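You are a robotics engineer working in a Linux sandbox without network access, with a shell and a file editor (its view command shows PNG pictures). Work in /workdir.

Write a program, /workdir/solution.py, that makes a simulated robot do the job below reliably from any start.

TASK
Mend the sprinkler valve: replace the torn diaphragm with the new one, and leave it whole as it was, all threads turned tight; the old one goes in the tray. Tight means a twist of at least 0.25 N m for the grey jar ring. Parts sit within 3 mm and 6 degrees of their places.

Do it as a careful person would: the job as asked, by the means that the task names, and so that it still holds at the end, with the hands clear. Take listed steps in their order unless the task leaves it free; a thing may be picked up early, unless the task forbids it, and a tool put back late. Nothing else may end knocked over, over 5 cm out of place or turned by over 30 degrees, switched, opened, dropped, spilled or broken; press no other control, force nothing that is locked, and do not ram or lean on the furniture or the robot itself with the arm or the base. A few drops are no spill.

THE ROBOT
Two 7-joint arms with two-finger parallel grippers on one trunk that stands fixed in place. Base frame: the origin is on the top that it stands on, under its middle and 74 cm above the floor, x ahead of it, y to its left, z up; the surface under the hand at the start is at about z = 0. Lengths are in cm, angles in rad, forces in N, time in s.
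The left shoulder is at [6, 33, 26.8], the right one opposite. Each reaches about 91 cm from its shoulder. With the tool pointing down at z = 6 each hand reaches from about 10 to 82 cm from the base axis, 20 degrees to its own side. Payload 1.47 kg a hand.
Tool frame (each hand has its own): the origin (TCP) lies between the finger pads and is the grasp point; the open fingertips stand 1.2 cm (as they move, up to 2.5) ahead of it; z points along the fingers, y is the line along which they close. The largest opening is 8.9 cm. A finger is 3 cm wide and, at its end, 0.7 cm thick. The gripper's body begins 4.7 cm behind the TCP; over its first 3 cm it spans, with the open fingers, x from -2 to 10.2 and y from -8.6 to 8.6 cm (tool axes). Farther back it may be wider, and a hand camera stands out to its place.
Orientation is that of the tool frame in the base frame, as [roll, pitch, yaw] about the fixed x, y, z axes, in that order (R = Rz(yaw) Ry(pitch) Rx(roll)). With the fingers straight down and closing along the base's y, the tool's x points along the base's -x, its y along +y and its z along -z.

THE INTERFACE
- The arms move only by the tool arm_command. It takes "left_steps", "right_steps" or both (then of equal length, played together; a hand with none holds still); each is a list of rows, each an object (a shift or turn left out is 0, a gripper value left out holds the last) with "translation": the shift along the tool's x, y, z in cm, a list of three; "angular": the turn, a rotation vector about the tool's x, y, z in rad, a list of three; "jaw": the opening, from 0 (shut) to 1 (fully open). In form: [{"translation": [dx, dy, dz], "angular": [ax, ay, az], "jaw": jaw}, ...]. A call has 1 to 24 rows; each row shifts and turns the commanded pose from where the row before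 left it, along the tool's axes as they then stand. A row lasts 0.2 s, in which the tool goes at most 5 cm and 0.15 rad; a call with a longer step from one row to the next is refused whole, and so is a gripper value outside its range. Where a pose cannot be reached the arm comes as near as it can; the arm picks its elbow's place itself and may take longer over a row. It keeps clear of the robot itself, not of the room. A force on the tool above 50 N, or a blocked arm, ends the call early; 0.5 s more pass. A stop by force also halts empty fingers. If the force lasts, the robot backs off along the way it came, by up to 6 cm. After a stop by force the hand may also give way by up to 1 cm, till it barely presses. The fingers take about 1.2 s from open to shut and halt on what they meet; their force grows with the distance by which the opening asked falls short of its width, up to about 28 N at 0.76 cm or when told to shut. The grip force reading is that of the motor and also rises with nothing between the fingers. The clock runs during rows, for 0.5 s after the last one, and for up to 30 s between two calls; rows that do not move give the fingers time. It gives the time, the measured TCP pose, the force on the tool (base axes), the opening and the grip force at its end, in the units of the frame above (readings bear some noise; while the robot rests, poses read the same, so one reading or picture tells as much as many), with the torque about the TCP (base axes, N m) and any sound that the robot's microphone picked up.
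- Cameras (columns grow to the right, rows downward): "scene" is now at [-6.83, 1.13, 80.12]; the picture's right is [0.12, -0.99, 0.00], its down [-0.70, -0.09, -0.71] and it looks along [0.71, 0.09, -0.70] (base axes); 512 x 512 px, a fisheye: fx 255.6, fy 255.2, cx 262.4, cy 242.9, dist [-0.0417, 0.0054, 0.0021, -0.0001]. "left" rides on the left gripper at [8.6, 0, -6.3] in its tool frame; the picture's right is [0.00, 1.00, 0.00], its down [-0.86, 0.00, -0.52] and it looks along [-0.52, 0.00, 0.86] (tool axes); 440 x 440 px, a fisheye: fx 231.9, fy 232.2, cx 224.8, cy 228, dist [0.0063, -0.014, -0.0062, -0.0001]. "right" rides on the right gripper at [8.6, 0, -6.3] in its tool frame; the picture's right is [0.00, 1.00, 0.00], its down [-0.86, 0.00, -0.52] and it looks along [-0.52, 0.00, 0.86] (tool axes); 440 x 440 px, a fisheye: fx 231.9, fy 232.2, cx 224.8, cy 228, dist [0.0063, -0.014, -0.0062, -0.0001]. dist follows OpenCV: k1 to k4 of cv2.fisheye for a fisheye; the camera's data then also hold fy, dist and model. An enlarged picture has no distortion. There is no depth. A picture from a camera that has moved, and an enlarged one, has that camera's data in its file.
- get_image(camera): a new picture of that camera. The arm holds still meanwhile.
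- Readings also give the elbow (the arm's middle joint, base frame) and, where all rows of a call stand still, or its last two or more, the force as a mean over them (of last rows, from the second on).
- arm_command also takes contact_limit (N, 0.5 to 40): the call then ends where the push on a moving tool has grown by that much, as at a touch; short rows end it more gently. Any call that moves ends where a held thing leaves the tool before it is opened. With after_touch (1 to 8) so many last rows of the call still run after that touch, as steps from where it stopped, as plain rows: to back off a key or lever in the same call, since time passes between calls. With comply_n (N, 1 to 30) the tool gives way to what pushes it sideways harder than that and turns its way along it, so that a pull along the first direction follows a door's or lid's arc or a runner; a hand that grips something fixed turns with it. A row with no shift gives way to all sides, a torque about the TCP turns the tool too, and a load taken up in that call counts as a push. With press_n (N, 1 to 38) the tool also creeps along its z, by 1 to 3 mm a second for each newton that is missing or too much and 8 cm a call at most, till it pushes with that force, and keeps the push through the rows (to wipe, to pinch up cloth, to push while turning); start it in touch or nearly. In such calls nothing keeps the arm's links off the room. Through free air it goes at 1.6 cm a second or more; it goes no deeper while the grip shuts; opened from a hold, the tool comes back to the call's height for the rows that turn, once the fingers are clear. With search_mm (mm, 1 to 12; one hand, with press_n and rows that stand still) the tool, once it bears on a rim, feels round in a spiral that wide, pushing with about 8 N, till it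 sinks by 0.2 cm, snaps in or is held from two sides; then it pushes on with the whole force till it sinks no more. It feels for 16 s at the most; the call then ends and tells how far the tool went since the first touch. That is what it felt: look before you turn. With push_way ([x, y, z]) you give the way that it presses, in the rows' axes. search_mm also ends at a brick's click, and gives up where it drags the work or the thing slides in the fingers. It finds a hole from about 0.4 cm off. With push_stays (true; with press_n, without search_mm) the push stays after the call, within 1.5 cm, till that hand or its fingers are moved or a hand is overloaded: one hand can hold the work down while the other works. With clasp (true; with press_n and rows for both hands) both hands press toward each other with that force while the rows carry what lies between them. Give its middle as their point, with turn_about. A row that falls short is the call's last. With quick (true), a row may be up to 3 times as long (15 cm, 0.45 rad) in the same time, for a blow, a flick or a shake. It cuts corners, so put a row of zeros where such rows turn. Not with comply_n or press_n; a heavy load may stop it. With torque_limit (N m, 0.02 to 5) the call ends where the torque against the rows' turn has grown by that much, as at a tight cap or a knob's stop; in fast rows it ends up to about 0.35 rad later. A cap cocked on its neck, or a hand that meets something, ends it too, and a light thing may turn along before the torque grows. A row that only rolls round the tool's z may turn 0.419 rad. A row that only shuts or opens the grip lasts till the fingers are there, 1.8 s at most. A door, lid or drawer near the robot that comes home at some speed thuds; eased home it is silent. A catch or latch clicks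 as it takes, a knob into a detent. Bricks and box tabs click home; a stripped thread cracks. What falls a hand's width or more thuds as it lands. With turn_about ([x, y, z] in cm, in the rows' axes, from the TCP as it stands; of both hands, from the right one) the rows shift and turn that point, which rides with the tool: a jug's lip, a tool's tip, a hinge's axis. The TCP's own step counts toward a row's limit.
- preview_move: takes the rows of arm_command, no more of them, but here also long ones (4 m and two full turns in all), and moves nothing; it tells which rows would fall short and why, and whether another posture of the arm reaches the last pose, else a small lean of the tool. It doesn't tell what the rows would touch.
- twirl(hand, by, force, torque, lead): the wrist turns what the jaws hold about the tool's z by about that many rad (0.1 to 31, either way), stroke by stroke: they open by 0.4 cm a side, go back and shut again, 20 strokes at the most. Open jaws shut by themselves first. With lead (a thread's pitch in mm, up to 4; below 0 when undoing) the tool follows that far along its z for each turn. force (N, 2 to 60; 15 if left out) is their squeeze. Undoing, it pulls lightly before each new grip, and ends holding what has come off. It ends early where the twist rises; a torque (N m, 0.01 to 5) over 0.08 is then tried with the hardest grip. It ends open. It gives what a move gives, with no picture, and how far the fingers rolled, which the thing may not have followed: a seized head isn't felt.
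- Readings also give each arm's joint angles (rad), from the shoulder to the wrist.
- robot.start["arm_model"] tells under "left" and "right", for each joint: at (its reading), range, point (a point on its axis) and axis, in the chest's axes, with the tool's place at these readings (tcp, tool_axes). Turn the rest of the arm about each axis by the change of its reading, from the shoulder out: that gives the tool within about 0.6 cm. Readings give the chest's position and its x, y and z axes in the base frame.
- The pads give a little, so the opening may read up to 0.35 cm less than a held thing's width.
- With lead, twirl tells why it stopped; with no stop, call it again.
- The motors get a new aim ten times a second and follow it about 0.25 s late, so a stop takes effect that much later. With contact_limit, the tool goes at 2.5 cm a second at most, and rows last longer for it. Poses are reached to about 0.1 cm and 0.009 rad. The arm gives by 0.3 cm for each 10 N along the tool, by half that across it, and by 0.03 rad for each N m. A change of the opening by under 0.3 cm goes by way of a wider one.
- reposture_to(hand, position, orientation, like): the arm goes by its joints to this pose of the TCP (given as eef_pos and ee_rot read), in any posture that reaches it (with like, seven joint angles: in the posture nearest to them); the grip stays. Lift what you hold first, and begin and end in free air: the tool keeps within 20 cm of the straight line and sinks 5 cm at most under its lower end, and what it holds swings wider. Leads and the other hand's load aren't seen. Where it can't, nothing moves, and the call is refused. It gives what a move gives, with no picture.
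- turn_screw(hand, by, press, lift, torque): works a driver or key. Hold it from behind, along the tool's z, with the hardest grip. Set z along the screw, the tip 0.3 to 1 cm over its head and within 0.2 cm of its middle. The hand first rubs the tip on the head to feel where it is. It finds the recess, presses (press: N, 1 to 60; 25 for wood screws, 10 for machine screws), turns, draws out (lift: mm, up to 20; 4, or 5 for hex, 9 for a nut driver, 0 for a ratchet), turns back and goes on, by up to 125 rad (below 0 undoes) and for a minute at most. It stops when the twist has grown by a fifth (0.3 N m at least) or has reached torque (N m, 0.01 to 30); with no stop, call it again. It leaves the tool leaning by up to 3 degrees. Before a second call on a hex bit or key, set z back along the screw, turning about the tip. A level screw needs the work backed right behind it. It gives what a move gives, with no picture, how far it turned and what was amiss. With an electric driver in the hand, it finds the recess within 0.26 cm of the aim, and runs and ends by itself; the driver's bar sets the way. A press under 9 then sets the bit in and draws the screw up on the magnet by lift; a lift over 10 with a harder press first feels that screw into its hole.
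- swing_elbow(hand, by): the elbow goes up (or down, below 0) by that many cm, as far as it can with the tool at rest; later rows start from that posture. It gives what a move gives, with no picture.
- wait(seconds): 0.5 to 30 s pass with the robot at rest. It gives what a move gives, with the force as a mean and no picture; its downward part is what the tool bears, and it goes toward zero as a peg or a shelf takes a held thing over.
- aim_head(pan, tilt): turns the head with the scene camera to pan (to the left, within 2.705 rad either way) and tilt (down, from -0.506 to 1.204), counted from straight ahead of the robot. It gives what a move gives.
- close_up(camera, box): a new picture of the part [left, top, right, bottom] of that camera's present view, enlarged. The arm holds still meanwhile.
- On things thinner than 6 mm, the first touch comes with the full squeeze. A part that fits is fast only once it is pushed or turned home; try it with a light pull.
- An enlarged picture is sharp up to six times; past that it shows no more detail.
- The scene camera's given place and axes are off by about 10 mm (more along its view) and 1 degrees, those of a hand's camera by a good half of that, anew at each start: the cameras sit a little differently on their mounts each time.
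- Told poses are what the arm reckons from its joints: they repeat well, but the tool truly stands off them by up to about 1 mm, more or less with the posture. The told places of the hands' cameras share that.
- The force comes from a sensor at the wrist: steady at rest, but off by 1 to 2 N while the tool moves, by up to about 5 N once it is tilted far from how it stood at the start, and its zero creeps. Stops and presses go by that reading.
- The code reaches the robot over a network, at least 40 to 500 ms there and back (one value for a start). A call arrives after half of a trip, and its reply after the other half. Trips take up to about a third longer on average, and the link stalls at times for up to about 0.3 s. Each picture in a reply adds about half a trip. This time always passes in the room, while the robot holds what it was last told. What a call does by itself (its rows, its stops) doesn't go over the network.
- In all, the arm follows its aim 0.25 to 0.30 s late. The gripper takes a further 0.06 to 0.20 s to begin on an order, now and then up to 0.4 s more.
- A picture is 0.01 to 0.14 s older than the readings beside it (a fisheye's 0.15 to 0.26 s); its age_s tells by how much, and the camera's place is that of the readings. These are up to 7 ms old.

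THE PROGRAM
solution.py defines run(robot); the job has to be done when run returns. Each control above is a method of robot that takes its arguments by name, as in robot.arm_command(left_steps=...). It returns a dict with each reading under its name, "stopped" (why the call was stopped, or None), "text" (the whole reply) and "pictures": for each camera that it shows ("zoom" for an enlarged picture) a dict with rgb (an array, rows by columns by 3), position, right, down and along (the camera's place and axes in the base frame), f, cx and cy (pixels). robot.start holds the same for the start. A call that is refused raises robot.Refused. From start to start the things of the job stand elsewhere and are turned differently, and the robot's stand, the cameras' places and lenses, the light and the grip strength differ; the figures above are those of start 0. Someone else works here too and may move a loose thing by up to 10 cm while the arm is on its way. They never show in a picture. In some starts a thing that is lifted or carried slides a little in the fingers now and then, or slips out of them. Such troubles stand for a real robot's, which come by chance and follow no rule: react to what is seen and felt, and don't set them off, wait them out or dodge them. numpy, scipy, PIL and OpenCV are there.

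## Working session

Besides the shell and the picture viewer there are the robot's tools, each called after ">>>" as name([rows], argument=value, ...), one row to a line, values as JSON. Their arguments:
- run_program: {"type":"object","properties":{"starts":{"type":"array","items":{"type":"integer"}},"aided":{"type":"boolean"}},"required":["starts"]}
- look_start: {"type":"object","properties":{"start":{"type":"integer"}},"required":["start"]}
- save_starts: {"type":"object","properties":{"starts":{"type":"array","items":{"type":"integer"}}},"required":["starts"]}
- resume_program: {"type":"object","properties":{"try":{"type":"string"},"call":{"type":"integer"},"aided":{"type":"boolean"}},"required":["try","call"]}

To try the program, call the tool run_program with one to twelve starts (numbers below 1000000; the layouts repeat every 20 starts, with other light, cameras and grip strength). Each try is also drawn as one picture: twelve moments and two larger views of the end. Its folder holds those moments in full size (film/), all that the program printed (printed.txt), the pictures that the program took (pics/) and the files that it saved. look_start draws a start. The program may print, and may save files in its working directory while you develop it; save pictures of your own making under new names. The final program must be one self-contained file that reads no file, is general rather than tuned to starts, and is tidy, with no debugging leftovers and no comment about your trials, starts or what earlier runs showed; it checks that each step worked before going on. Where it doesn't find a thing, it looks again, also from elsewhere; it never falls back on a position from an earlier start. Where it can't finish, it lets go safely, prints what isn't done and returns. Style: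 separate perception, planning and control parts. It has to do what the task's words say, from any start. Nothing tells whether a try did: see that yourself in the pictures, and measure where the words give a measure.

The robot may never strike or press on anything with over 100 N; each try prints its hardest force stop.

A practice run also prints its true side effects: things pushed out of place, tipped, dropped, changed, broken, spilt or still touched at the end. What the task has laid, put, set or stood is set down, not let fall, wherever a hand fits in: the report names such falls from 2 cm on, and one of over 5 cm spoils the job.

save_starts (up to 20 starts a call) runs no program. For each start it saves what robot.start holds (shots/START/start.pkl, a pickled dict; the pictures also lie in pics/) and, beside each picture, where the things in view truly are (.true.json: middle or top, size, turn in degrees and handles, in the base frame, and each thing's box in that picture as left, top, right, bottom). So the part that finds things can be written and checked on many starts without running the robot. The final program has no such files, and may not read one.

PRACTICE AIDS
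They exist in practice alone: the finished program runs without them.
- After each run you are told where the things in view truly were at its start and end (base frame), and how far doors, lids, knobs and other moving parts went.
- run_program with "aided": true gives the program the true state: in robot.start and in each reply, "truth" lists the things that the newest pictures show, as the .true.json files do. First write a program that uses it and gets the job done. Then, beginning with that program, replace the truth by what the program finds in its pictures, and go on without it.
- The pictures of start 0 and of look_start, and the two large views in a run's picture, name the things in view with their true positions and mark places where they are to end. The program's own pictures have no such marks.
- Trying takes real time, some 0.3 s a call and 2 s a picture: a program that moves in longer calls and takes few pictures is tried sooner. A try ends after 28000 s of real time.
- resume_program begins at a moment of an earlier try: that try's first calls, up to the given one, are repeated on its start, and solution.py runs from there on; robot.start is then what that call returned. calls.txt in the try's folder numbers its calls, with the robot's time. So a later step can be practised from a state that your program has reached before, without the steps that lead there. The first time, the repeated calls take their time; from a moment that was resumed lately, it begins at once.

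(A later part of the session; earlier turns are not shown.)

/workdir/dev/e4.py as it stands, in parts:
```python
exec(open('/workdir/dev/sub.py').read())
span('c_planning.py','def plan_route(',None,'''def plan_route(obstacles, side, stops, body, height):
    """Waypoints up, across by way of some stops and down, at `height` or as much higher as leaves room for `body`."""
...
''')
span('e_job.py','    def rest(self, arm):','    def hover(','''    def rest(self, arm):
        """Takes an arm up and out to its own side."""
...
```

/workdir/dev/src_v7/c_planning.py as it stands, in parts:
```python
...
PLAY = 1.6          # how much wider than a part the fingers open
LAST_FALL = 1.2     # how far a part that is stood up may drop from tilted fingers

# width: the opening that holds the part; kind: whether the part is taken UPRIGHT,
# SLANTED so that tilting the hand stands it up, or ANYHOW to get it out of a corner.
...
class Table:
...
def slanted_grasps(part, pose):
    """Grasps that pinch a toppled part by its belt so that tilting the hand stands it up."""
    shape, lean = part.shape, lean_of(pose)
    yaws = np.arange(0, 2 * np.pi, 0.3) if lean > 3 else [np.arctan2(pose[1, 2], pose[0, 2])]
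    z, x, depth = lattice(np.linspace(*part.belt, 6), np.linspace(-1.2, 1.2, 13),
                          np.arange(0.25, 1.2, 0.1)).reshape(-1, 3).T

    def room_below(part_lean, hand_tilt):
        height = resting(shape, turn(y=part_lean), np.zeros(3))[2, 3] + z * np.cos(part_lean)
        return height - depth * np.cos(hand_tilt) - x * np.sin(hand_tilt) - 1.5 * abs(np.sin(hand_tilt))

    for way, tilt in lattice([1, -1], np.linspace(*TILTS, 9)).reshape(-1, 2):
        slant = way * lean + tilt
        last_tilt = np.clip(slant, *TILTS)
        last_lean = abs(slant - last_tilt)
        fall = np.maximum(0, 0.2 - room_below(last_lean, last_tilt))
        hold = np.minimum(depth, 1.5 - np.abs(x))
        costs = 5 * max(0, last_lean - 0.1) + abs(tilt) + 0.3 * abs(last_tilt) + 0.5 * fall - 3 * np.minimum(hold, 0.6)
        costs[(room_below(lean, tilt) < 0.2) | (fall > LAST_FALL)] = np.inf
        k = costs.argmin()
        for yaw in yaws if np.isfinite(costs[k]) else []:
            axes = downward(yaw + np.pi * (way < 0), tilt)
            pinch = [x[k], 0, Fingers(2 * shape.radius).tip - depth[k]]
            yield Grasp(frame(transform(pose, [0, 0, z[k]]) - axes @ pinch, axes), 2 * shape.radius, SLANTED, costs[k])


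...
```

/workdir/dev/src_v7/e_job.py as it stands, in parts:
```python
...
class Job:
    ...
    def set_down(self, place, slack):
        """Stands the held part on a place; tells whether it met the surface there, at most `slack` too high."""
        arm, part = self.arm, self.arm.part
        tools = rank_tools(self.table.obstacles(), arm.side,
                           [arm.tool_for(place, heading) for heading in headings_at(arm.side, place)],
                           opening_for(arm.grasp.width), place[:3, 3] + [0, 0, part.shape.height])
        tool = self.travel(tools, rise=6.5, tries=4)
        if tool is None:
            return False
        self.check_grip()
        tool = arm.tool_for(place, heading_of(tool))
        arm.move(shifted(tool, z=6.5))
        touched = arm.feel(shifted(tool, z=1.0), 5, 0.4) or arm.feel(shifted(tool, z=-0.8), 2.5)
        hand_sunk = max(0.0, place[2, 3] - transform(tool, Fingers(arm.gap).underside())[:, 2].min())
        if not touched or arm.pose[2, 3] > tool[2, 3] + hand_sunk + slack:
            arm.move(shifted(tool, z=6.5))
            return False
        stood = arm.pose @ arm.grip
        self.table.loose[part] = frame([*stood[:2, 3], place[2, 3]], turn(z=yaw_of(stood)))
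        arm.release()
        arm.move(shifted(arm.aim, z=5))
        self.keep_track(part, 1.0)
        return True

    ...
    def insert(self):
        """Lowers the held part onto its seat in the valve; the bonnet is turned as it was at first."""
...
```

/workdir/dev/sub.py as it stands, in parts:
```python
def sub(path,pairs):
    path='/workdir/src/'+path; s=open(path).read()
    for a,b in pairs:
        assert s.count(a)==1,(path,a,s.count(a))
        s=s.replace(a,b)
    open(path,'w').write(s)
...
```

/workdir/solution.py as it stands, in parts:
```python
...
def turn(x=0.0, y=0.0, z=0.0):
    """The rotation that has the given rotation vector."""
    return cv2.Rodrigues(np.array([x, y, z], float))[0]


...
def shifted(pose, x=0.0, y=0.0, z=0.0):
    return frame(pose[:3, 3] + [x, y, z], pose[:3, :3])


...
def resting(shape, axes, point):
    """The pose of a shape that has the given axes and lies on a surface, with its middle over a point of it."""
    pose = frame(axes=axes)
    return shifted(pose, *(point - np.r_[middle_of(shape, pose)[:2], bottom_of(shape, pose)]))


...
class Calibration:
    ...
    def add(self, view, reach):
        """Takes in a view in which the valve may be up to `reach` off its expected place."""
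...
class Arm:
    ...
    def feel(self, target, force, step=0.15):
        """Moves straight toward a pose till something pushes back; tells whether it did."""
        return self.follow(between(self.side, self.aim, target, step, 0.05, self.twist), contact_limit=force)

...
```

```bash
cd /workdir && cp -r src dev/src_v7 && cat src/a_models.py
```

```text
"""Replaces the torn diaphragm of a jar-top sprinkler valve.

The ring is unscrewed; ring, bonnet and spring are put on the mat; the torn diaphragm goes into
the tray; the new one, the spring, the bonnet and the ring go back in, and the ring is tightened.
Lengths are in cm and angles in rad. A pose is a 4 x 4 matrix, in the base frame unless noted.
"""
from collections import Counter, namedtuple
from contextlib import suppress
from functools import partial

import cv2
import numpy as np
from scipy import ndimage
from scipy.optimize import least_squares
from scipy.spatial.transform import Rotation


class Trouble(Exception):
    """A step did not work out."""


# ======================================================================================
# Geometry
# ======================================================================================

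def frame(position=(0, 0, 0), axes=np.eye(3)):
    pose = np.eye(4)
    pose[:3, :3], pose[:3, 3] = axes, position
    return pose


def turn(x=0.0, y=0.0, z=0.0):
    """The rotation that has the given rotation vector."""
    return cv2.Rodrigues(np.array([x, y, z], float))[0]


def angle_between(a, b):
    return np.arctan2(np.linalg.norm(np.cross(a, b)), np.dot(a, b))


def tipping(a, b):
    """The least rotation that takes the direction a to the direction b."""
    pivot = np.cross(a, b)
    return turn(*pivot / max(np.linalg.norm(pivot), 1e-9) * angle_between(a, b))


def inverse(pose):
    return frame(-pose[:3, :3].T @ pose[:3, 3], pose[:3, :3].T)


def transform(pose, points):
    return np.asarray(points) @ pose[:3, :3].T + pose[:3, 3]


def shifted(pose, x=0.0, y=0.0, z=0.0):
    return frame(pose[:3, 3] + [x, y, z], pose[:3, :3])


def at_height(pose, z):
    return shifted(pose, z=z - pose[2, 3])


def wrap(angle):
    return (angle + np.pi) % (2 * np.pi) - np.pi


def downward(heading, tilt=0.0):
    """Tool axes with the fingers pointing down and the camera on the side of `heading`; a tilt raises the camera."""
    return turn(z=heading) @ np.diag([1.0, -1.0, -1.0]) @ turn(y=tilt)


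def heading_of(pose):
    return np.arctan2(pose[0, 1], -pose[1, 1])


def yaw_of(pose):
    return np.arctan2(pose[1, 0], pose[0, 0])


def is_tilted(tool):
    return abs(tool[2, 0]) > 0.3


def lean_of(pose):
    """The angle between a pose's z axis and the upright."""
    return np.arccos(np.clip(pose[2, 2], -1, 1))


def apart(a, b):
    """The level distance between two poses."""
    return np.hypot(*(a[:2, 3] - b[:2, 3]))


def middle_of(shape, pose):
    return transform(pose, [0, 0, shape.height / 2])


def bottom_of(shape, pose):
    return transform(pose, shape.hull)[:, 2].min()


def are_alike(shape, a, b, distance):
    """Whether two poses put a shape at the same place, within a distance, and point it the same way."""
    near = np.linalg.norm(middle_of(shape, a) - middle_of(shape, b)) < distance
    return near and angle_between(a[:3, 2], b[:3, 2]) < 0.25


def resting(shape, axes, point):
    """The pose of a shape that has the given axes and lies on a surface, with its middle over a point of it."""
    pose = frame(axes=axes)
    return shifted(pose, *(point - np.r_[middle_of(shape, pose)[:2], bottom_of(shape, pose)]))


def lattice(*axes):
    return np.stack(np.meshgrid(*axes, indexing='ij'), -1)


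# ======================================================================================
# Models of the parts and of the hand
# ======================================================================================

class Lathe:
    """A body of revolution about z, given by its (radius, z) profile.

    `rims` are the corners of the profile that show as edges; `walls` are the pieces
    (radius, z, radius, z) of the profile whose silhouettes show.
    """
    CELL = 0.02
    SPACING = 0.2

    def __init__(self, profile, rims, walls):
        self.profile, self.walls = np.array(profile, float), walls
        self.radius, self.height = self.profile.max(0)
        section = np.zeros((int(self.height / self.CELL) + 12, int(self.radius / self.CELL) + 16), np.uint8)
        corners = np.round(self.profile / self.CELL + 5).astype(np.int32)
        corners[self.profile[:, 0] == 0, 0] = 0
        self.section = cv2.erode(cv2.fillPoly(section, [corners], 1), np.ones((5, 5), np.uint8)) > 0
        self.rims, self.rim_tangents = self.circles(self.profile[rims], self.SPACING)
        self.hull = self.circles(self.profile, 0.5)[0]

    @staticmethod
    def circles(corners, spacing):
        points, tangents = [], []
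        for radius, z in corners[corners[:, 0] > 0]:
            a = np.linspace(0, 2 * np.pi, max(24, int(2 * np.pi * radius / spacing)), endpoint=False)
            points.append(np.c_[radius * np.cos(a), radius * np.sin(a), 0 * a + z])
            tangents.append(np.c_[-np.sin(a), np.cos(a), 0 * a])
        return np.vstack(points), np.vstack(tangents)

    def contains(self, points):
        row = np.clip(points[..., 2] / self.CELL + 5.5, 0, self.section.shape[0] - 1)
        column = np.minimum(np.hypot(points[..., 0], points[..., 1]) / self.CELL + 5.5, self.section.shape[1] - 1)
        return self.section[row.astype(int), column.astype(int)]

    def edges(self, eye):
        """Points and tangents of the lines that can show as edges from `eye`."""
        points, tangents = [self.rims], [self.rim_tangents]
        for r0, z0, r1, z1 in self.walls:
            slope = (r1 - r0) / (z1 - z0)
            cosine = (r0 + slope * (eye[2] - z0)) / max(np.hypot(eye[0], eye[1]), 1e-6)
            if abs(cosine) > 0.8:
                continue
            z = np.arange(z0 + self.SPACING / 2, z1, self.SPACING)
            radius = r0 + slope * (z - z0)
            for a in np.arctan2(eye[1], eye[0]) + np.arccos(cosine) * np.array([1, -1]):
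                points.append(np.c_[radius * np.cos(a), radius * np.sin(a), z])
                tangents.append(np.tile([slope * np.cos(a), slope * np.sin(a), 1], (len(z), 1)))
        return np.vstack(points), np.vstack(tangents)


class Coil:
    """A right-handed coil spring with closed ends, standing on z = 0."""

    def __init__(self, radius, wire, height, turns):
        self.wire, self.radius, self.height = wire, radius + wire, height
        t = np.linspace(0, turns, 25 * turns)
        end, closed = 1.12 * wire, 3.75 * wire
        z = np.interp(t, [0, 1, turns - 1, turns], [end, closed, height - closed, height - end])
        self.line = np.c_[radius * np.cos(2 * np.pi * t), radius * np.sin(2 * np.pi * t), z]
        self.tangents = np.gradient(self.line, axis=0)
        self.tangents /= np.linalg.norm(self.tangents, axis=1, keepdims=True)
        self.profile = np.array([[self.radius, 0], [self.radius, height]])
        self.hull = Lathe.circles(self.profile, 0.5)[0]

    def contains(self, points):
        return np.zeros(points.shape[:-1], bool)

    def edges(self, eye):
        across = np.cross(self.tangents, eye - self.line)
        across *= self.wire / np.linalg.norm(across, axis=1, keepdims=True)
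        points = np.vstack([self.line + across, self.line - across])
        rays = (eye - points) / np.linalg.norm(eye - points, axis=1, keepdims=True)
        offsets = self.line - points[:, None]
        ahead = np.einsum('ijk,ik->ij', offsets, rays)
        behind_wire = (ahead > 0.25) & ((offsets ** 2).sum(2) - ahead ** 2 < (1.5 * self.wire) ** 2)
        seen = ~behind_wire.any(1)
        return points[seen], np.vstack([self.tangents, self.tangents])[seen]


class Plate:
    """The top of a box that stands on z = 0."""

    def __init__(self, length, width, height):
        corners = np.array([[-1, -1], [1, -1], [1, 1], [-1, 1], [-1, -1]]) * [length / 2, width / 2]
        sides = [np.linspace(a, b, int(np.hypot(*(b - a)) / 0.4))[2:-2] for a, b in zip(corners, corners[1:])]
        self.points = np.pad(np.vstack(sides), ((0, 0), (0, 1)), constant_values=height)
        self.tangents = np.pad(np.vstack([np.gradient(side, axis=0) for side in sides]), ((0, 0), (0, 1)))

    def contains(self, points):
        return np.zeros(points.shape[:-1], bool)

    def edges(self, eye):
        return self.points, self.tangents


class Stack:
    """Shapes on a common axis, each with the height of its foot."""

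    def __init__(self, layers):
        self.layers = layers
        self.height = max(foot + shape.height for shape, foot in layers)

    def contains(self, points):
        return np.any([shape.contains(points - [0, 0, foot]) for shape, foot in self.layers], axis=0)

    def edges(self, eye):
        found = [(shape.edges(eye - [0, 0, foot]), foot) for shape, foot in self.layers if isinstance(shape, Lathe)]
        return np.vstack([e[0] + [0, 0, foot] for e, foot in found]), np.vstack([e[1] for e, _ in found])


class Fingers:
    """The hand at a given opening, in the tool frame."""

    def __init__(self, gap):
        self.gap = gap
        self.tip = np.interp(gap, [0, 2.5, 5.8, 7.5, 8.9], [2.45, 2.4, 2.0, 1.65, 1.2])

    def contains(self, points):
        out, back = np.abs(points[..., 1]) - self.gap / 2, self.tip - points[..., 2]
        thickness = np.where(back > 1, 1.6 + np.clip(1.8 * (back - 3.5), 0, 3.6), 0.85)
        return (np.abs(points[..., 0]) < 1.56) & (out > -0.06) & (out < thickness) & (back > -0.1)

    def underside(self):
        """Points on the fingers, their links, the palm, the camera and the wrist."""
        half, flare = self.gap / 2, np.linspace(0, 2.1, 6)
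        pieces = [lattice(np.linspace(-1.5, 1.5, 5), [half, half + 0.7], [self.tip]),
                  lattice(np.linspace(-1.5, 1.5, 5), [half + 1.2], [self.tip - 1]),
                  *[np.c_[0 * flare + x, half + 1.3 + 1.8 * flare, self.tip - 3.8 - flare] for x in (-0.8, 0.8)],
                  lattice([-2.2, 0, 2.2], np.linspace(0, 5.2, 5), [-4.7]),
                  lattice(np.linspace(6, 10.4, 4), [0, 2.2], [-4.7]),
                  lattice([-2.2, 2.2, 6, 10.4], [0, 2.2], [-7.2, -9.7]),
                  lattice([-2.2, 2.2], [5.2], [-7.2, -9.7]),
                  lattice([-5.8, -4], [0, 2], [-7.5, -10]),
                  lattice([-5.5, 0, 5.5], [0, 5.5], [-13, -21, -29])]
        side = np.vstack([piece.reshape(-1, 3) for piece in pieces])
        return np.vstack([side, side * [1, -1, 1]])


RING_SHAPE = Lathe([(2.55, 0), (2.85, 0), (2.85, 1.85), (2.715, 2), (1.93, 2), (1.875, 1.93), (1.82, 1.76),
                    (2.55, 1.76)], rims=[0, 3, 4, 5, 6], walls=[(2.92, 0.1, 2.92, 1.8)])
BONNET_SHAPE = Lathe([(0, 2.6), (1.4, 2.6), (1.55, 0), (2.05, 0), (2.05, 0.64), (2.42, 0.64), (2.42, 1), (1.81, 1.03),
                      (1.655, 2.8), (1.4, 3.05), (1.2, 3.05), (1.2, 5.5), (1.05, 5.7), (0, 5.7)],
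                     rims=[2, 3, 5, 6, 7, 8, 11, 12], walls=[(1.81, 1.03, 1.655, 2.8), (1.2, 4.1, 1.2, 5.5)])
SPRING_SHAPE = Coil(radius=0.758, wire=0.08, height=2.2, turns=6)
DIAPHRAGM_SHAPE = Lathe([(0, 0), (1.1, 0), (1.1, 0.88), (2.06, 0.9), (2.06, 1.15), (1.85, 1.15), (1.78, 1.3),
                         (1.7, 1.15), (1.37, 1.15), (1.37, 1.4), (0.6, 1.4), (0.6, 3.07), (0.455, 3.2), (0, 3.2)],
                        rims=[1, 3, 4, 9, 10, 11, 12], walls=[(0.6, 1.4, 0.6, 3.07), (1.1, 0, 1.1, 0.88)])
COLOURED = Lathe.circles(np.array([[1.0, 1.4], [0.6, 2.2], [0.6, 2.8], [0.3, 3.2]]), 0.2)[0]    # its plate and stem
BODY_SHAPE = Lathe([(0, 0), (1.5, 0), (1.5, 6), (2.4, 6.9), (2.4, 8.9), (2.36, 8.96), (2.215, 8.96), (2.14, 8.8),
                    (2.14, 8.03), (1.75, 8.03), (1.75, 6.5), (0, 6.5)],
                   rims=[5, 6, 7, 8], walls=[(2.4, 7.5, 2.4, 8.8)])

# seat: height of the foot in the valve; entry: how much higher it first meets its guide;
# grip: height of the TCP over the foot; width: the opening that holds it; squeeze: the opening asked for;
# belt: between which heights it is taken, at its widest, when it has toppled;
# rests: the leans at which it can lie on a table.
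Part = namedtuple('Part', 'name shape seat entry grip width squeeze belt rests')
RING = Part('jar ring', RING_SHAPE, 8.45, 1.1, 2.5, 5.8, 0.0, (0.5, 1.4), (0, np.pi / 2, np.pi))
BONNET = Part('bonnet', BONNET_SHAPE, 8.35, 0.65, 5.55, 2.44, 0.0, (0.8, 0.85), (0, 1.83, np.pi))
SPRING = Part('spring', SPRING_SHAPE, 8.5, 1.8, 3.1, 1.68, 1.3, (0.35, 1.85), (0, np.pi / 2))
TORN = Part('torn diaphragm', DIAPHRAGM_SHAPE, 7.1, 1.0, 4.45, 1.2, 0.0, (1.0, 1.05), (0, 0.75, 2.22))
NEW = TORN._replace(name='new diaphragm')

RING_HOME = 7.7             # height of the ring's foot when it is screwed down
PITCH = 0.25
BOARD = (26.0, 8.6, 1.6)    # length, width and height of the valve's board
PIPES = (25.0, 4.8, 6.6)    # the room that the pipes take up on it
TRAY = (11.0, 9.0, 2.4)
TRAY_FLOOR = 0.4

MAX_GAP = 8.9
TILTS = (-0.53, 0.96)       # how far the hand may tilt at the table, with its camera down and up
SLIDE = 2.2                 # how far a held part may slide along the fingers
WRIST = 25.0                # how far behind the TCP the wrist lies
EASY_REACH = 66.0           # how far from its shoulder a wrist can still be raised and turned freely
SHOULDERS = {'left': np.array([6.0, 33.0]), 'right': np.array([6.0, -33.0])}
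MAST = [(0.0, 5.1, 5.0), (0.0, 4.2, 11.0), (-1.0, 3.2, 45.0)]   # the head's mast, as cylinders: x, radius and height
BRACKET = ((-0.8, 0.0, 10.0), (8.2, 2.5, 1.2))                  # the plate that juts out of it: middle and half size
NOMINAL_MOUNT = frame([8.6, 0, -6.3], turn(y=-0.5439) @ turn(z=np.pi / 2))
```

```bash
cd /workdir && ls runs | tail -5; cat dev/lg.sh; wc -l runs/049*/log.txt; head -c 9000 runs/049*/log.txt
```

```text
048_start305
048_start316
048_start322
048_start338
049_start322
#!/bin/sh
# lg.sh RUN from to : log without previews and failed examines
grep -v preview /workdir/runs/$1/log.txt | sed 's/np.float64//g; s/  */ /g; s/the force on the tool changed by as muc/TOUCH/; s/{.contact_limit.: /{/' | awk '/examine/{ if (last=="ex") {n++; keep=$0; next} else {last="ex"; print; next} } { if (n>0) {print "   ...", n-1, "more"; print keep}; n=0; last=""; print }' | sed -n "${2:-1},${3:-999}p" | cut -c1-${4:-175}
152 runs/049_start322/log.txt
#1 t544.3 calibrate
  #2 NOTE low elbow [24.29, 12.09, 37.51] [50.62, -24.46, 29.38] [3.138, 0.279, 1.569]
    left [27.65 15.94 -0.  ] [-0.   -0.08  1.54] offset [ 0.13 -0.06 -0.  ] told [ 8.62  0.   -6.37]
#31 t581.8 pick_up bonnet
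#34 t587.0 calibrate
    right [27.46 16.06 -0.  ] [-0.5   0.47  0.4 ] offset [-0.07  0.04 -0.  ] told [ 8.63  0.01 -6.22]
  #68 sight bonnet OK 0.68 [ 49.78 -24.4    0.  ] d [-0.12 -0.    0.  ] lean 0 TRUE [49.8, -24.4, 2.9] foot 0.0 tilt 0
  #72 sight bonnet OK 0.65 [ 49.76 -24.41   0.  ] d [-0.03 -0.    0.  ] lean 0 TRUE [49.8, -24.4, 2.9] foot 0.0 tilt 0
#72 t636.7 take bonnet [ 49.76 -24.41   0.  ] width 2.44 kind 0
  #75 sight bonnet OK 0.64 [ 49.83 -24.41   0.  ] d [ 0.07 -0.    0.  ] lean 0 TRUE [49.9, -24.4, 2.9] foot 0.0 tilt 0
    kind 0 gap 2.44 tilt 0.0 twist 1.12 elbow [18.01, -33.51, 53.99]
#77 t642.6 insert
  #80 t647.7 right {} [35.58, 1.8, 22.74] F [-2.1, 1.5, -0.5] gap 0.0  the held thing left the tool; the commanded pose is now the measured one heard: thud
  !! insert Dropped the bonnet slipped out of the fingers
#80 t647.7 search bonnet
  #86 wide [35.52  1.84] 4
  #87 examine [ 40.34 -10.44   0.  ] [0.78 0.41 0.32 0.46 0.28 0.39 0.38] [40.38 -7.36  2.64] lean 0 TRUE [40.4, -7.2, 2.9] foot 0.0 tilt 0
  #92 examine [40.38 -7.36  0.  ] [0.81 0.34 0.41 0.52 0.35 0.31 0.46] [40.37 -7.2   2.92] lean 0 TRUE [40.4, -7.2, 2.9] foot 0.0 tilt 0
     fused 0.74 [40.37 -7.2   2.93] lean 0
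     fused 0.75 [40.37 -7.2   2.93] lean 0
     fused 0.76 [40.37 -7.2   2.92] lean 0
#92 t660.1 pick_up bonnet
  #98 sight bonnet OK 0.8 [40.34 -7.21  0.  ] d [-0.01 -0.    0.  ] lean 0 TRUE [40.4, -7.2, 2.9] foot 0.0 tilt 0
  #102 sight bonnet OK 0.78 [40.39 -7.2   0.  ] d [0.06 0.01 0.  ] lean 0 TRUE [40.4, -7.2, 2.9] foot 0.0 tilt 0
#102 t673.4 take bonnet [40.39 -7.2   0.  ] width 2.44 kind 0
  #105 sight bonnet OK 0.63 [40.37 -7.16  0.  ] d [-0.03  0.04  0.  ] lean 0 TRUE [40.4, -7.2, 2.9] foot 0.0 tilt 0
    kind 0 gap 2.44 tilt 0.0 twist -0.68 elbow [16.71, -30.0, 54.41]
#107 t679.2 insert
  #113 held bonnet askew 0.79 [27.44 16.08 13.98] d [ 0.04  0.03 -0.07] lean 0 TRUE [27.5, 16.0, 16.8] foot 13.9 tilt 0
  #117 held bonnet slid 0.76 [27.49 16.02  9.53] d [ 0.   -0.01  0.  ] lean 0 TRUE [27.5, 16.0, 12.3] foot 9.5 tilt 0
#118 t693.2 line_up [27.46 16.06  8.35]
    err [-0.01  0.02] z 9.47
  #120 t697.2 right {'contact_limit': 2.5} [27.51, 16.03, 13.76] F [0.0, -0.2, 0.5] gap 2.44  the force on the tool changed by as muc
#120 t697.2 release
    tilt 1.0 twist -1.3 elbow [19.11, -23.4, 51.78]
  #124 sight bonnet OK 0.83 [27.41 16.1   8.35] d [-0.05  0.04 -0.  ] lean 0 TRUE [27.5, 16.0, 11.2] foot 8.3 tilt 0
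#124 t700.7 pick_up jar ring
  #130 sight jar ring NO 0.38 [35.5   6.08 -0.  ] d [-0.7   0.18 -0.  ] lean 0 TRUE [36.2, 5.9, 1.0] foot 0.0 tilt 180
#130 t710.5 search jar ring
  #136 wide [36.2  5.9] 4
  #137 examine [35.58  5.39  0.  ] [0.57 0.25 0.6  0.56 0.23 0.44 0.72] [36.22  6.03  1.23] lean 173 yaw -147 TRUE [36.2, 5.9, 1.0] foot 0.0 tilt 180
  #142 examine [36.22  6.03  0.  ] [0.42 0.49 0.55 0.48 0.39 0.43 0.62] [35.62  6.21  1.59] lean 167 yaw -25 TRUE [36.2, 5.9, 1.0] foot 0.0 tilt 180
     fused 0.59 [36.16  5.87  0.92] lean 179 yaw -114
     fused 0.54 [36.14  5.98  0.98] lean 176 yaw -95
     fused 0.53 [36.16  5.93  1.08] lean 179 yaw 19
     fused 0.55 [35.86  6.08  1.18] lean 170 yaw -27
  #148 sight jar ring OK 0.69 [36.05  5.94  2.23] d [-0.07  0.04  0.2 ] lean 178 yaw 168 TRUE [36.2, 5.9, 1.0] foot 0.0 tilt 180
  #152 sight jar ring OK 0.7 [36.31  5.98  1.77] d [ 0.18  0.01 -0.3 ] lean 180 yaw 63 TRUE [36.2, 5.9, 1.0] foot 0.0 tilt 180
#152 t740.8 take jar ring [36.08  5.93  2.01] width 5.70 kind 1
  #155 sight jar ring OK 0.64 [36.29  6.02  1.78] d [ 0.22  0.1  -0.23] lean 180 yaw 85 TRUE [36.2, 6.0, 1.0] foot 0.0 tilt 180
    kind 1 gap 5.81 tilt 2.0 twist 1.72 elbow [30.5, -32.4, 43.7]
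#157 t747.2 set_down [32.5 -4.5  0. ]
  #165 held jar ring askew 0.7 [33.04 -4.74  9.64] d [ 0.05 -0.03 -0.1 ] lean 147 yaw 156 TRUE [32.4, -4.5, 8.7] foot 6.1 tilt 148
  #168 t765.6 right {'contact_limit': 2.5} [34.06, -5.18, 3.92] F [-0.2, -0.9, 0.0] gap 5.77  the force on the tool changed by as muc
#169 t766.9 set_down [16.5  7.   0. ]
  #177 held jar ring askew 0.49 [15.76  7.26  8.66] d [0.67 0.01 0.74] lean 152 yaw -21 TRUE [15.8, 7.2, 8.0] foot 5.5 tilt 154
  #180 t785.1 right {'contact_limit': 2.5} [15.17, 7.48, 4.18] F [-0.4, 0.6, 0.9] gap 5.77  the force on the tool changed by as muc
#181 t786.3 set_down [35.5 -7.5  0. ]
  #190 held jar ring askew 0.63 [34.01 -6.31  8.87] d [-1.72  0.22  1.93] lean 165 yaw 129 TRUE [36.1, -8.1, 8.0] foot 5.5 tilt 154
#194 t811.0 set_down [16. 11.  0.]
  #202 held jar ring askew 0.49 [16.55 10.03  9.88] d [ 0.04  0.   -0.01] lean 110 yaw 120 TRUE [15.9, 10.9, 12.5] foot 9.1 tilt 121
#206 t832.4 set_down [32.  -9.5  0. ]
  #214 held jar ring slid 0.41 [31.8  -9.42  9.09] d [0.   0.02 1.09] lean 110 yaw -1 TRUE [32.7, -9.3, 12.0] foot 8.6 tilt 123
#218 t853.7 set_down [39.5 -9.   0. ]
  #226 held jar ring slid 0.4 [39.44 -8.99  9.1 ] d [-0.    0.02  1.12] lean 110 yaw 7 TRUE [40.3, -8.8, 12.1] foot 8.6 tilt 122
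#230 t871.5 set_down [29.  -2.5  0. ]
  #238 held jar ring askew 0.58 [29.21 -3.02  9.39] d [-0.01 -0.03  0.6 ] lean 110 yaw 95 TRUE [29.0, -1.8, 12.1] foot 8.6 tilt 123
#242 t891.3 set_down [35. -1.  0.]
  #250 held jar ring askew 0.51 [34.73 -1.86  9.81] d [ 0.04 -0.02 -0.  ] lean 110 yaw 76 TRUE [35.0, -0.7, 12.5] foot 9.0 tilt 122
  #253 NOTE low elbow [27.31, -52.0, 35.3] [34.34, -3.12, 6.34] [3.142, -0.956, 1.321]
#254 t909.2 set_down [43.5 -9.   0. ]
  #263 held jar ring askew 0.42 [43.27 -9.4   9.72] d [ 0.24 -0.01  0.42] lean 111 yaw 61 TRUE [43.6, -8.7, 12.5] foot 9.0 tilt 123
#267 t930.7 set_down [15.5 15.   0. ]
  #275 held jar ring askew 0.47 [15.55 14.19  9.76] d [-0.03 -0.07  0.04] lean 111 yaw 93 TRUE [15.4, 15.4, 12.4] foot 9.0 tilt 125
  #277 t946.7 right {'contact_limit': 5} [15.64, 12.63, 11.29] F [-2.0, -0.9, -1.4] gap 5.77  right hand out of reach, approached as far as the arm can: row 7 (row 7: joint 1 at its end (1 is at the shoulder); short by 0.3 cm and 0.0 rad)
  !! set_down FellShort the right arm fell short
#277 t946.7 set_down [32.5 -4.5  0. ]
  #278 preview right hand would fall short: row 2, 3, 4, 5, 10 (row 2: joint 1 at its end (1 is at the shoulder); short by 0.0 cm and 0.157 rad; 
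  #279 preview right hand would fall short: row 2, 3, 4, 5, 6, 11 (row 2: joint 1 at its end (1 is at the shoulder); short by 0.1 cm and 0.157 ra
  #280 preview right hand would fall short: row 2, 3, 4, 5, 10 (row 2: joint 1 at its end (1 is at the shoulder); short by 0.0 cm and 0.157 rad; 
  #281 preview right hand would fall short: row 2, 3, 4, 5, 6, 11 (row 2: joint 1 at its end (1 is at the shoulder); short by 0.1 cm and 0.157 ra
  #289 t958.3 right {} [32.51, -6.77, 16.43] F [0.0, -0.2, 0.0] gap 4.92  the held thing left the tool; the commanded pose is now the measured one heard: thud
  !! set_down Dropped the jar ring slipped out of the fingers
#289 t958.3 search jar ring
  #295 wide [32.44 -6.73] 2
  #296 examine [34.04 -6.57  0.  ] [0.54 0.25 0.72 0.6  0.31 0.4  0.73] [34.49 -5.98  1.5 ] lean 173 yaw -153 TRUE [34.4, -6.2, 1.0] foot 0.0 tilt 180
  #301 examine [34.49 -5.98  0.  ] [0.4  0.23 0.64 0.44 0.38 0.34 0.66] [34.56 -6.09  1.29] lean 174 yaw -166 TRUE [34.4, -6.2, 1.0] foot 0.0 tilt 180
     fused 0.65 [34.5  -6.08  1.19] lean 174 yaw -167
     fused 0.6 [34.37 -6.09  1.19] lean 179 yaw 176
     fused 0.65 [34.5  -6.08  1.19] lean 174 yaw -167
#301 t971.5 pick_up jar ring
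  #308 sight jar ring OK 0.54 [34.59 -5.83  2.18] d [-0.05  0.24 -0.1 ] lean 175 yaw -132 TRUE [34.4, -6.2, 1.0] foot 0.0 tilt 180
  #312 sight jar ring NO 0.41 [34.04 -5.5   2.19] d [-0.55  0.27 -0.03] lean 175 yaw -153 TRUE [34.4, -6.2, 1.0] foot 0.0 tilt 180
#312 t989.3 take jar ring [34.6  -5.78  2.22] width 5.70 kind 1
  #315 sight jar ring NO 0.4 [34.67 -4.1   2.27] d [0.07 1.67 0.05] lean 176 yaw -141 TRUE [34.7, -6.2, 1.0] foot 0.0 tilt 180
    kind 1 gap 5.81 tilt -30.0 twist 0.72 elbow [7.79, -12.8, 48.6]
#317 t995.5 set_down [32.5 -4.5  0. ]
  #326 held jar ring askew 0.57 [33.17 -5.22  9.26] d [-0.14  0.03  0.18] lean 98 yaw 130 TRUE [32.4, -4.4, 9.1] foot 5.4 tilt 95
  #329 t1013.3 right {'contact_limit': 2.5} [33.5, -5.65, 4.51] F [-1.0, -0.8, -1.0] gap 5.81  the force on the tool changed by as muc
#329 t1013.3 release
    tilt 55.0 twist 2.44 elbow [24.31, -38.4, 49.7]
  #333 sight jar ring NO 0.27 [32.12 -5.04  0.  ] d [-0.99  0.18  0.  ] lean 0 TRUE [32.4, -4.7, 2.9] foot -0.8 tilt 90
#333 t1017.0 search jar ring
  #341 wide [33.11 -5.22] 2
  #342 examine [31.49 -5.43  0.  ] [0.34 0.54 0.37 0.36 0.31 0.37 0.4 ] [32.37 -4.67  3.33] lean 90 yaw -50 TRUE [32.4, -4.7, 2.9] foot -0.8 tilt 90
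  #347 examine [32.37 -4.67  0.  ] [0.33 0.8  0.36 0.27 0.45 0.31 0.42] [32.4  -4.71  3.12] lean 90 yaw 130 TRUE [32.4, -4.7, 2.9] foot -0.8 tilt 90
 
```

```bash
cd /workdir && cat src/z_debug.py
```

```text
# ---- debugging (development only)
import pickle, traceback
#CFG
np.set_printoptions(suppress=True, precision=2, linewidth=200)
LOG = open('log.txt', 'w'); DATA = []; LAST = {'drops': 0, 'elbow': 99}
def log(*a): print(*a, file=LOG, flush=True)
def tr(name):
    for t in LAST.get('truth') or []:
        if name.split()[-1] in t['name'] and (name.split()[0] in t['name']): return f"TRUE {t['centre']} foot {t['foot_top_z'][0]} tilt {t['tilt']}"
    return ''
class Spy:
    def __init__(s, r):
        s.r = r; s.start = r.start; s.Refused = r.Refused; s.n = 0
        if CFG.get('resume') or CFG.get('restore'): s.start = {**r.wait(seconds=0.5), 'pictures': {c: r.get_image(camera=c)['pictures'][c] for c in ('left', 'right', 'scene')}}
        LAST['rng'] = np.random.default_rng(int(abs(s.start['left_eef_pos'][0] * 1000 + s.start['pictures']['left']['rgb'].sum())) + CFG.get('seed', 0))
    def inject(s, k):
        job, rng = LAST.get('job'), LAST['rng']
        if job is None or job.arm.part is None or LAST['drops'] >= CFG.get('drops', 0) or 'press_n' in k: return None
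        arm = job.arm; key = arm.side + '_steps'; rows = k.get(key); part = arm.part
        if not rows or 'jaw' in rows[0] or arm.grasp.kind or part.name not in CFG.get('parts', [part.name]): return None
        if apart(arm.aim, arm.valve) < 2 and arm.aim[2, 3] < part.seat + part.grip + 1.2: return None
        if apart(arm.aim, arm.valve) < 2 and rng.random() > CFG.get('valve', 1): return None
        if rng.random() > CFG['p'] * min(len(rows), 8) / 5: return None
        cut = int(rng.integers(1, len(rows) + 1)); LAST['drops'] += 1
        wide = {'jaw': min(1, (arm.grasp.width + 1.5) / MAX_GAP)}; shut = {'jaw': part.squeeze / MAX_GAP}
        r = s.r.arm_command(**{**k, key: rows[:cut]}); s.n += 1
        p = np.array(r[arm.side + '_eef_pos']); far = np.hypot(*(p[:2] - arm.valve[:2, 3])) > 7
        tilt = rng.uniform(*CFG.get('tilts', (0.5, 0.95))) if far and p[2] > 7 and rng.random() < CFG.get('tilt', 0) else 0
        at = frame(p, Rotation.from_euler('xyz', r[arm.side + '_ee_rot']).as_matrix()); obst = job.table.obstacles()
        while tilt > 0.05 and obst.room(transform(at @ frame(axes=turn(y=tilt)), Fingers(arm.gap + 1.5).underside())).min() < 3: tilt -= 0.1
        tilt = max(tilt, 0) * (tilt > 0.05)
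        log(f'NOTE inject drop of {part.name} at', p, 'tilt', round(tilt, 2))
        if tilt:
            s.r.arm_command(**{key: [{'angular': [0, tilt / 8, 0]}] * 8}); s.n += 2
        s.r.arm_command(**{key: [wide, {}, {}, {}]}); s.n += 1
        if tilt: s.r.arm_command(**{key: [{'angular': [0, -tilt / 8, 0]}] * 8})
        r = s.r.arm_command(**{key: [shut]})
        return {**r, 'stopped': 'injected'}
    def __getattr__(s, name):
        f = getattr(s.r, name)
        def g(**k):
            r = s.inject(k) if name == 'arm_command' else None
            s.n += 1; r = r or f(**k)
            if 'truth' in r: LAST['truth'] = r['truth']
            if name == 'preview_move' and 'fall short' in r['text']: log(f'  #{s.n} preview', r['text'][:130].replace('\n', ' '))
            if name in ('arm_command', 'twirl'):
                side = k.get('hand') or ('left' if 'left_steps' in k else 'right')
                known = ('stopped in', 'time_s', 'left_', 'right_', 'chest', 'head', 'left joints', 'right joints', 'stops so far')
                extra = [l[:200] for l in r['text'].split('\n') if not l.startswith(known)]
                opts = {a: b for a, b in k.items() if 'steps' not in a}
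                if r[side + '_elbow'][2] < min(45, LAST['elbow'] - 2): LAST['elbow'] = r[side + '_elbow'][2]; log(f'  #{s.n} NOTE low elbow', r[side + '_elbow'], r[side + '_eef_pos'], r[side + '_ee_rot'])
                if r['stopped'] or extra or 'press_n' in k:
                    log(f'  #{s.n} t{r["time_s"]} {side}', opts, r[side + '_eef_pos'], 'F', r[side + '_force'], 'gap', r[side + '_finger_gap'], (r['stopped'] or '').split('):')[-1][:(40 if 'as much as was asked' in (r['stopped'] or '') else 160)], *extra)
            return r
        return g
_look = Arm.look
def look(self, point, radius):
    v = _look(self, point, radius); LAST['view'] = v
    return v
Arm.look = look
_locate = locate
def locate(view, shape, guesses, *a, **k):
    s = _locate(view, shape, guesses, *a, **k); LAST['found'] = s; LAST['guess'] = guesses[0]
    return s
def keep(part, v, pose, guess, **k):
    j = LAST['job']
    DATA.append(dict(n=j.link.robot.n, part=part.name, rgb=v.rgb, f=v.f, c=v.centre, camera=v.camera, tool=v.tool, gap=j.arm.gap, pose=pose, guess=guess, held=j.arm.part is not None, valve=j.arm.valve, inside=[q.name for q in j.table.inside], truth=LAST.get('truth'), **k))
def lean_text(pose): return f'lean {np.degrees(lean_of(pose)):.0f}' + (f' yaw {np.degrees(np.arctan2(pose[1, 2], pose[0, 2])):.0f}' if lean_of(pose) > 0.1 else '')
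_sight = Job.sight
def sight(self, part, guess, reach, upright=None):
    p = _sight(self, part, guess, reach, upright); s = LAST['found']
    keep(part, LAST['view'], s.pose, guess)
    log(f'  #{self.link.robot.n} sight {part.name}', 'OK' if p is not None else 'NO', round(s.support, 2), s.pose[:3, 3], 'd', (s.pose - guess)[:3, 3], lean_text(s.pose), tr(part.name))
    return p
Job.sight = sight
_tumbled = locate_tumbled
def locate_tumbled(view, part, point, *a):
    out = list(_tumbled(view, part, point, *a)); best = max(out or [Sighting(frame(point), 0)], key=lambda s: s.support)
    keep(part, view, best.pose, frame(point), examined=True)
    log(f"  #{LAST['job'].link.robot.n} examine", point, np.array([s.support for s in out]), middle_of(part.shape, best.pose), lean_text(best.pose), tr(part.name))
    return out
_tri = triangulate
def triangulate(first, second, shape, pose, screens):
    s = _tri(first, second, shape, pose, screens)
    if s.support > 0.5: log('     fused', round(s.support, 2), middle_of(shape, s.pose), lean_text(s.pose))
    return s
_hiding = Table.hiding_places
def hiding_places(self, view, spot):
    out = _hiding(self, view, spot); j = LAST['job']
    DATA.append(dict(n=j.link.robot.n, part='wide', rgb=view.rgb, f=view.f, c=view.centre, camera=view.camera, tool=view.tool, gap=j.arm.gap, spot=spot, places=out, truth=LAST.get('truth'), table=pickle.dumps({**self.__dict__, 'inside': [p.name for p in self.inside], 'loose': {p.name: v for p, v in self.loose.items()}, 'lost': {}})))
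    log(f'  #{j.link.robot.n} wide', spot[:2, 3], len(out))
    return out
Table.hiding_places = hiding_places
_track = track_held
def track_held(view, shape, expected, screens):
    s = _track(view, shape, expected, screens); j = LAST['job']; part = j.arm.part
    keep(part, view, s.pose, expected)
    log(f'  #{j.link.robot.n} held {part.name}', 'askew' if s is LAST['found'] else 'slid', round(s.support, 2), s.pose[:3, 3], 'd', view.tool[:3, :3].T @ (s.pose - expected)[:3, 3], lean_text(s.pose), tr(part.name))
    return s
def spy(cls, name, after=None, before=None):
    f = getattr(cls, name)
    def g(self, *a, **k):
        if cls is Job: LAST['job'] = self
        log(f'#{self.link.robot.n} t{self.link.readings["time_s"]} {name}', *[x.name if isinstance(x, Part) else x[:3, 3] for x in a if isinstance(x, (Part, np.ndarray))], *[f'width {x.width:.2f} kind {x.kind}' for x in a if isinstance(x, Grasp)])
        if before: before(self, *a)
        try: r = f(self, *a, **k)
        except Trouble as e: log('  !!', name, type(e).__name__, e); raise
        if after: log('   ', *after(self))
        return r
    setattr(cls, name, g)
def mover(j, part=None):
    rng = LAST['rng']
    if rng.random() < CFG.get('mover', 0):
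        a = rng.uniform(0, 7); d = rng.uniform(1, 10) * np.array([np.cos(a), np.sin(a)]); log('NOTE belief moved', d)
        if part is None: j.table.tray = shifted(j.table.tray, *d)
        elif part in j.table.loose: j.table.loose[part] = shifted(j.table.loose[part], *d)
for n_ in ('set_down', 'insert', 'search', 'take_from_valve', 'unscrew_ring', 'tighten_ring', 'check_tray'): spy(Job, n_)
spy(Job, 'pick_up', before=mover); spy(Job, 'discard', before=mover)
spy(Job, 'take', lambda j: ('kind', j.arm.part and j.arm.grasp.kind, 'gap', j.arm.gap, 'tilt', np.degrees(np.arcsin(j.arm.pose[2, 0])).round(), 'twist', round(j.arm.twist, 2), 'elbow', j.arm.reading('elbow')))
spy(Arm, 'release', lambda a: ('tilt', np.degrees(np.arcsin(a.pose[2, 0])).round(), 'twist', round(a.twist, 2), 'elbow', a.reading('elbow')))
spy(Job, 'calibrate', lambda j: (j.arm.side, j.arm.valve[:3, 3], (inverse(NOMINAL_MOUNT) @ j.arm.mount)[:3, 3], 'offset', j.arm.offset, 'told', j.arm.told_mount[:3, 3]))
spy(Job, 'find_tray', lambda j: (j.table.tray[:2, 3],))
spy(Job, 'survey', lambda j: ('yaw', np.degrees(np.arctan2(j.table.board[1, 0], j.table.board[0, 0])).round(1), 'tray', None if j.table.tray is None else j.table.tray[:2, 3], 'new', [p[:2, 3] for p in j.table.loose.values()], cv2.imwrite('map.png', np.dstack([j.table.obstacles().heights * 9 + 60 * (j.table.obstacles().heights > 0), j.table.bare * 90, 0 * j.table.bare]).clip(0, 255).astype(np.uint8)[::-1, ::-1])),
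    before=lambda j: setattr(j, 'arm', j.arms[int(CFG.get('right', 0))]))
spy(Arm, 'line_up', lambda a: ('err', (a.pose @ a.grip - a.valve)[:2, 3], 'z', (a.pose @ a.grip)[2, 3].round(2)))
if CFG.get('reach'):
    def work(j):
        j.survey(); j.table.loose.clear(); j.table.inside = []; j.table.inside = [TORN, SPRING, BONNET, RING]
        for arm in j.arms:
            j.use(arm)
            for p in CFG['reach']:
                j.table.loose[NEW] = frame([*p, 0]); res = []
                try:
                    res.append('hover %d' % j.hover(frame([*p, 0]), 13.2))
                    for rough in (False, True):
                        g = j.reach_for(NEW, [], rough)
                        res.append('none' if g is None else 'kind %d head %.0f tilt %.0f w %.1f' % (g.kind, np.degrees(heading_of(g.tool)), np.degrees(np.arcsin(g.tool[2, 0])), g.width))
                        if g is not None: break
                except Trouble as e: res.append(str(e))
                log('REACH', arm.side, p, *res)
    Job.work = work
if CFG.get('resume'):
    _table = Table.__init__
    def table_init(t):
        _table(t); t.inside = []; t.board = frame([99, 0, 0])
        for part, p in zip((RING, BONNET, SPRING, TORN), CFG['resume']): t.loose[part] = frame(p)
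    Table.__init__ = table_init
    _survey = Job.survey
    def survey(j): _survey(j); j.binned = True
    Job.survey = survey
if CFG.get('restore'):
    _work = Job.work
    def work(j):
        LAST['job'] = j; run_, loose, lost = CFG['restore']; t = j.table
        t.__dict__.update(pickle.loads([d for d in pickle.load(open(f'/workdir/runs/{run_}/data.pkl', 'rb')) if d['part'] == 'wide'][-1]['table']))
        t.inside = [NEW, SPRING]; t.loose = {globals()[k]: frame(p) for k, p in loose.items()}; t.lost = {globals()[k]: frame(p) for k, p in lost.items()}
        j.surveyed = j.binned = True
        j.use(j.arm); _work(j)
    Job.work = work
_run = run
def run(robot):
    try: _run(Spy(robot))
    except Exception: log(traceback.format_exc()); raise
    finally: pickle.dump(DATA, open('data.pkl', 'wb'))
```

```bash
cd /workdir && cat dev/sub.py && python - <<'EOF'
exec(open('dev/sub.py').read())
sub('c_planning.py', [
("LAST_FALL = 1.2     # how far a part that is stood up may drop from tilted fingers\n",
 "LAST_FALL = 1.2     # how far a part that is stood up may drop from tilted fingers\nLAST_LEAN = 1.8     # from a greater lean an upturned part would only fall back\n"),
("costs[(room_below(lean, tilt) < 0.2) | (fall > LAST_FALL)] = np.inf",
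 "costs[(room_below(lean, tilt) < 0.2) | (fall > LAST_FALL) | (last_lean > LAST_LEAN)] = np.inf"),
])
sub('e_job.py', [
("arm.feel(shifted(tool, z=-0.8), 2.5)", "arm.feel(shifted(tool, z=-2.7 * slack), 2.5)"),
])
EOF
sh dev/build.sh final; awk 'length>120' solution.py | wc -l; python -m pyflakes solution.py 2>&1 | head; grep -n -i -E "debug|trial|start [0-9]|truth|open\(|pickle|TODO" solution.py
python - <<'EOF'
import ast, re, collections
src=open('/workdir/solution.py').read(); t=ast.parse(src)
names=set()
for n in ast.walk(t):
    if isinstance(n,(ast.FunctionDef,ast.ClassDef)): names.add(n.name)
    if isinstance(n,ast.Assign):
        for x in n.targets:
            for y in ast.walk(x):
                if isinstance(y,ast.Name): names.add(y.id)
                if isinstance(y,ast.Attribute): names.add(y.attr)
    if isinstance(n,(ast.Import,ast.ImportFrom)):
        for a in n.names: names.add((a.asname or a.name))
for n in sorted(names):
    if len(re.findall(r'\b'+re.escape(n)+r'\b',src))<2: print('once:',n)
import sys; sys.path.insert(0,'/workdir')
import solution as S, numpy as np
for part,lean in ((S.RING,np.pi),(S.RING,3.05),(S.RING,np.pi/2),(S.BONNET,np.pi),(S.BONNET,1.83),(S.NEW,2.22),(S.NEW,.75),(S.SPRING,np.pi/2)):
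    pose=S.resting(part.shape,S.turn(y=lean),np.array([30.,0,0]))
    g=list(S.slanted_grasps(part,pose))
    print(part.name,round(lean,2),len(g),sorted({(int(np.degrees(np.arcsin(x.tool[2,0]))),round(x.cost,1)) for x in g}))
EOF
```

```text
def sub(path,pairs):
    path='/workdir/src/'+path; s=open(path).read()
    for a,b in pairs:
        assert s.count(a)==1,(path,a,s.count(a))
        s=s.replace(a,b)
    open(path,'w').write(s)
def span(path,start,end,new):
    path='/workdir/src/'+path; s=open(path).read()
    assert s.count(start)==1,(start,s.count(start)); i=s.index(start); j=len(s) if end is None else s.index(end,i+1)
    open(path,'w').write(s[:i]+new+s[j:])
1914 solution.py
0
python3.13: No module named pyflakes
463:        def misfit(trial):
464:            errors = [trial / spread * 0.25]
466:                camera, pose = place(trial, view)
1037:def in_the_open(pose, distance):
1087:        way_out = plan_route(obstacles, side, [start, in_the_open(start, 8)], body, start[2, 3], clearance=1.5)[:2]
1366:        for spot in (place, in_the_open(place, 7)):
once: run
jar ring 3.14 42 [(-30, np.float64(6.8)), (55, np.float64(7.1))]
jar ring 3.05 84 [(-30, np.float64(6.3)), (-19, np.float64(7.1)), (44, np.float64(7.4)), (55, np.float64(6.6))]
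jar ring 1.57 18 [(-30, np.float64(-1.0)), (-30, np.float64(6.2)), (-19, np.float64(-0.3)), (-19, np.float64(5.1)), (-9, np.float64(0.4)), (-9, np.float64(4.0)), (1, np.float64(1.2)), (1, np.float64(2.9)), (12, np.float64(2.2)), (12, np.float64(2.3)), (22, np.float64(1.5)), (22, np.float64(3.4)), (33, np.float64(0.7)), (33, np.float64(4.6)), (44, np.float64(-0.0)), (44, np.float64(5.7)), (55, np.float64(-0.7)), (55, np.float64(6.8))]
bonnet 3.14 42 [(-30, np.float64(6.8)), (55, np.float64(7.1))]
bonnet 1.83 16 [(-30, np.float64(0.2)), (-19, np.float64(1.0)), (-19, np.float64(6.4)), (-9, np.float64(1.7)), (-9, np.float64(5.3)), (1, np.float64(2.5)), (1, np.float64(4.2)), (12, np.float64(3.5)), (12, np.float64(3.6)), (22, np.float64(2.8)), (22, np.float64(4.7)), (33, np.float64(2.0)), (33, np.float64(5.9)), (44, np.float64(1.3)), (44, np.float64(7.0)), (55, np.float64(0.5))]
new diaphragm 2.22 12 [(-30, np.float64(2.2)), (-19, np.float64(2.9)), (-9, np.float64(3.7)), (1, np.float64(4.5)), (1, np.float64(6.2)), (12, np.float64(5.4)), (12, np.float64(5.6)), (22, np.float64(4.7)), (22, np.float64(6.7)), (33, np.float64(4.0)), (44, np.float64(3.2)), (55, np.float64(2.5))]
new diaphragm 0.75 18 [(-30, np.float64(-1.1)), (-30, np.float64(2.1)), (-19, np.float64(-1.2)), (-19, np.float64(1.0)), (-9, np.float64(-1.4)), (-9, np.float64(-0.1)), (1, np.float64(-1.5)), (1, np.float64(-1.2)), (12, np.float64(-1.4)), (12, np.float64(-1.3)), (22, np.float64(-1.2)), (22, np.float64(-0.7)), (33, np.float64(-1.1)), (33, np.float64(0.5)), (44, np.float64(-1.0)), (44, np.float64(1.6)), (55, np.float64(-0.8)), (55, np.float64(2.7))]
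spring 1.57 18 [(-30, np.float64(0.0)), (-30, np.float64(7.0)), (-19, np.float64(0.4)), (-19, np.float64(5.6)), (-9, np.float64(0.9)), (-9, np.float64(4.3)), (1, np.float64(1.4)), (1, np.float64(3.1)), (12, np.float64(2.7)), (12, np.float64(2.8)), (22, np.float64(1.9)), (22, np.float64(3.9)), (33, np.float64(1.5)), (33, np.float64(5.3)), (44, np.float64(0.7)), (44, np.float64(6.4)), (55, np.float64(0.1)), (55, np.float64(7.6))]
```

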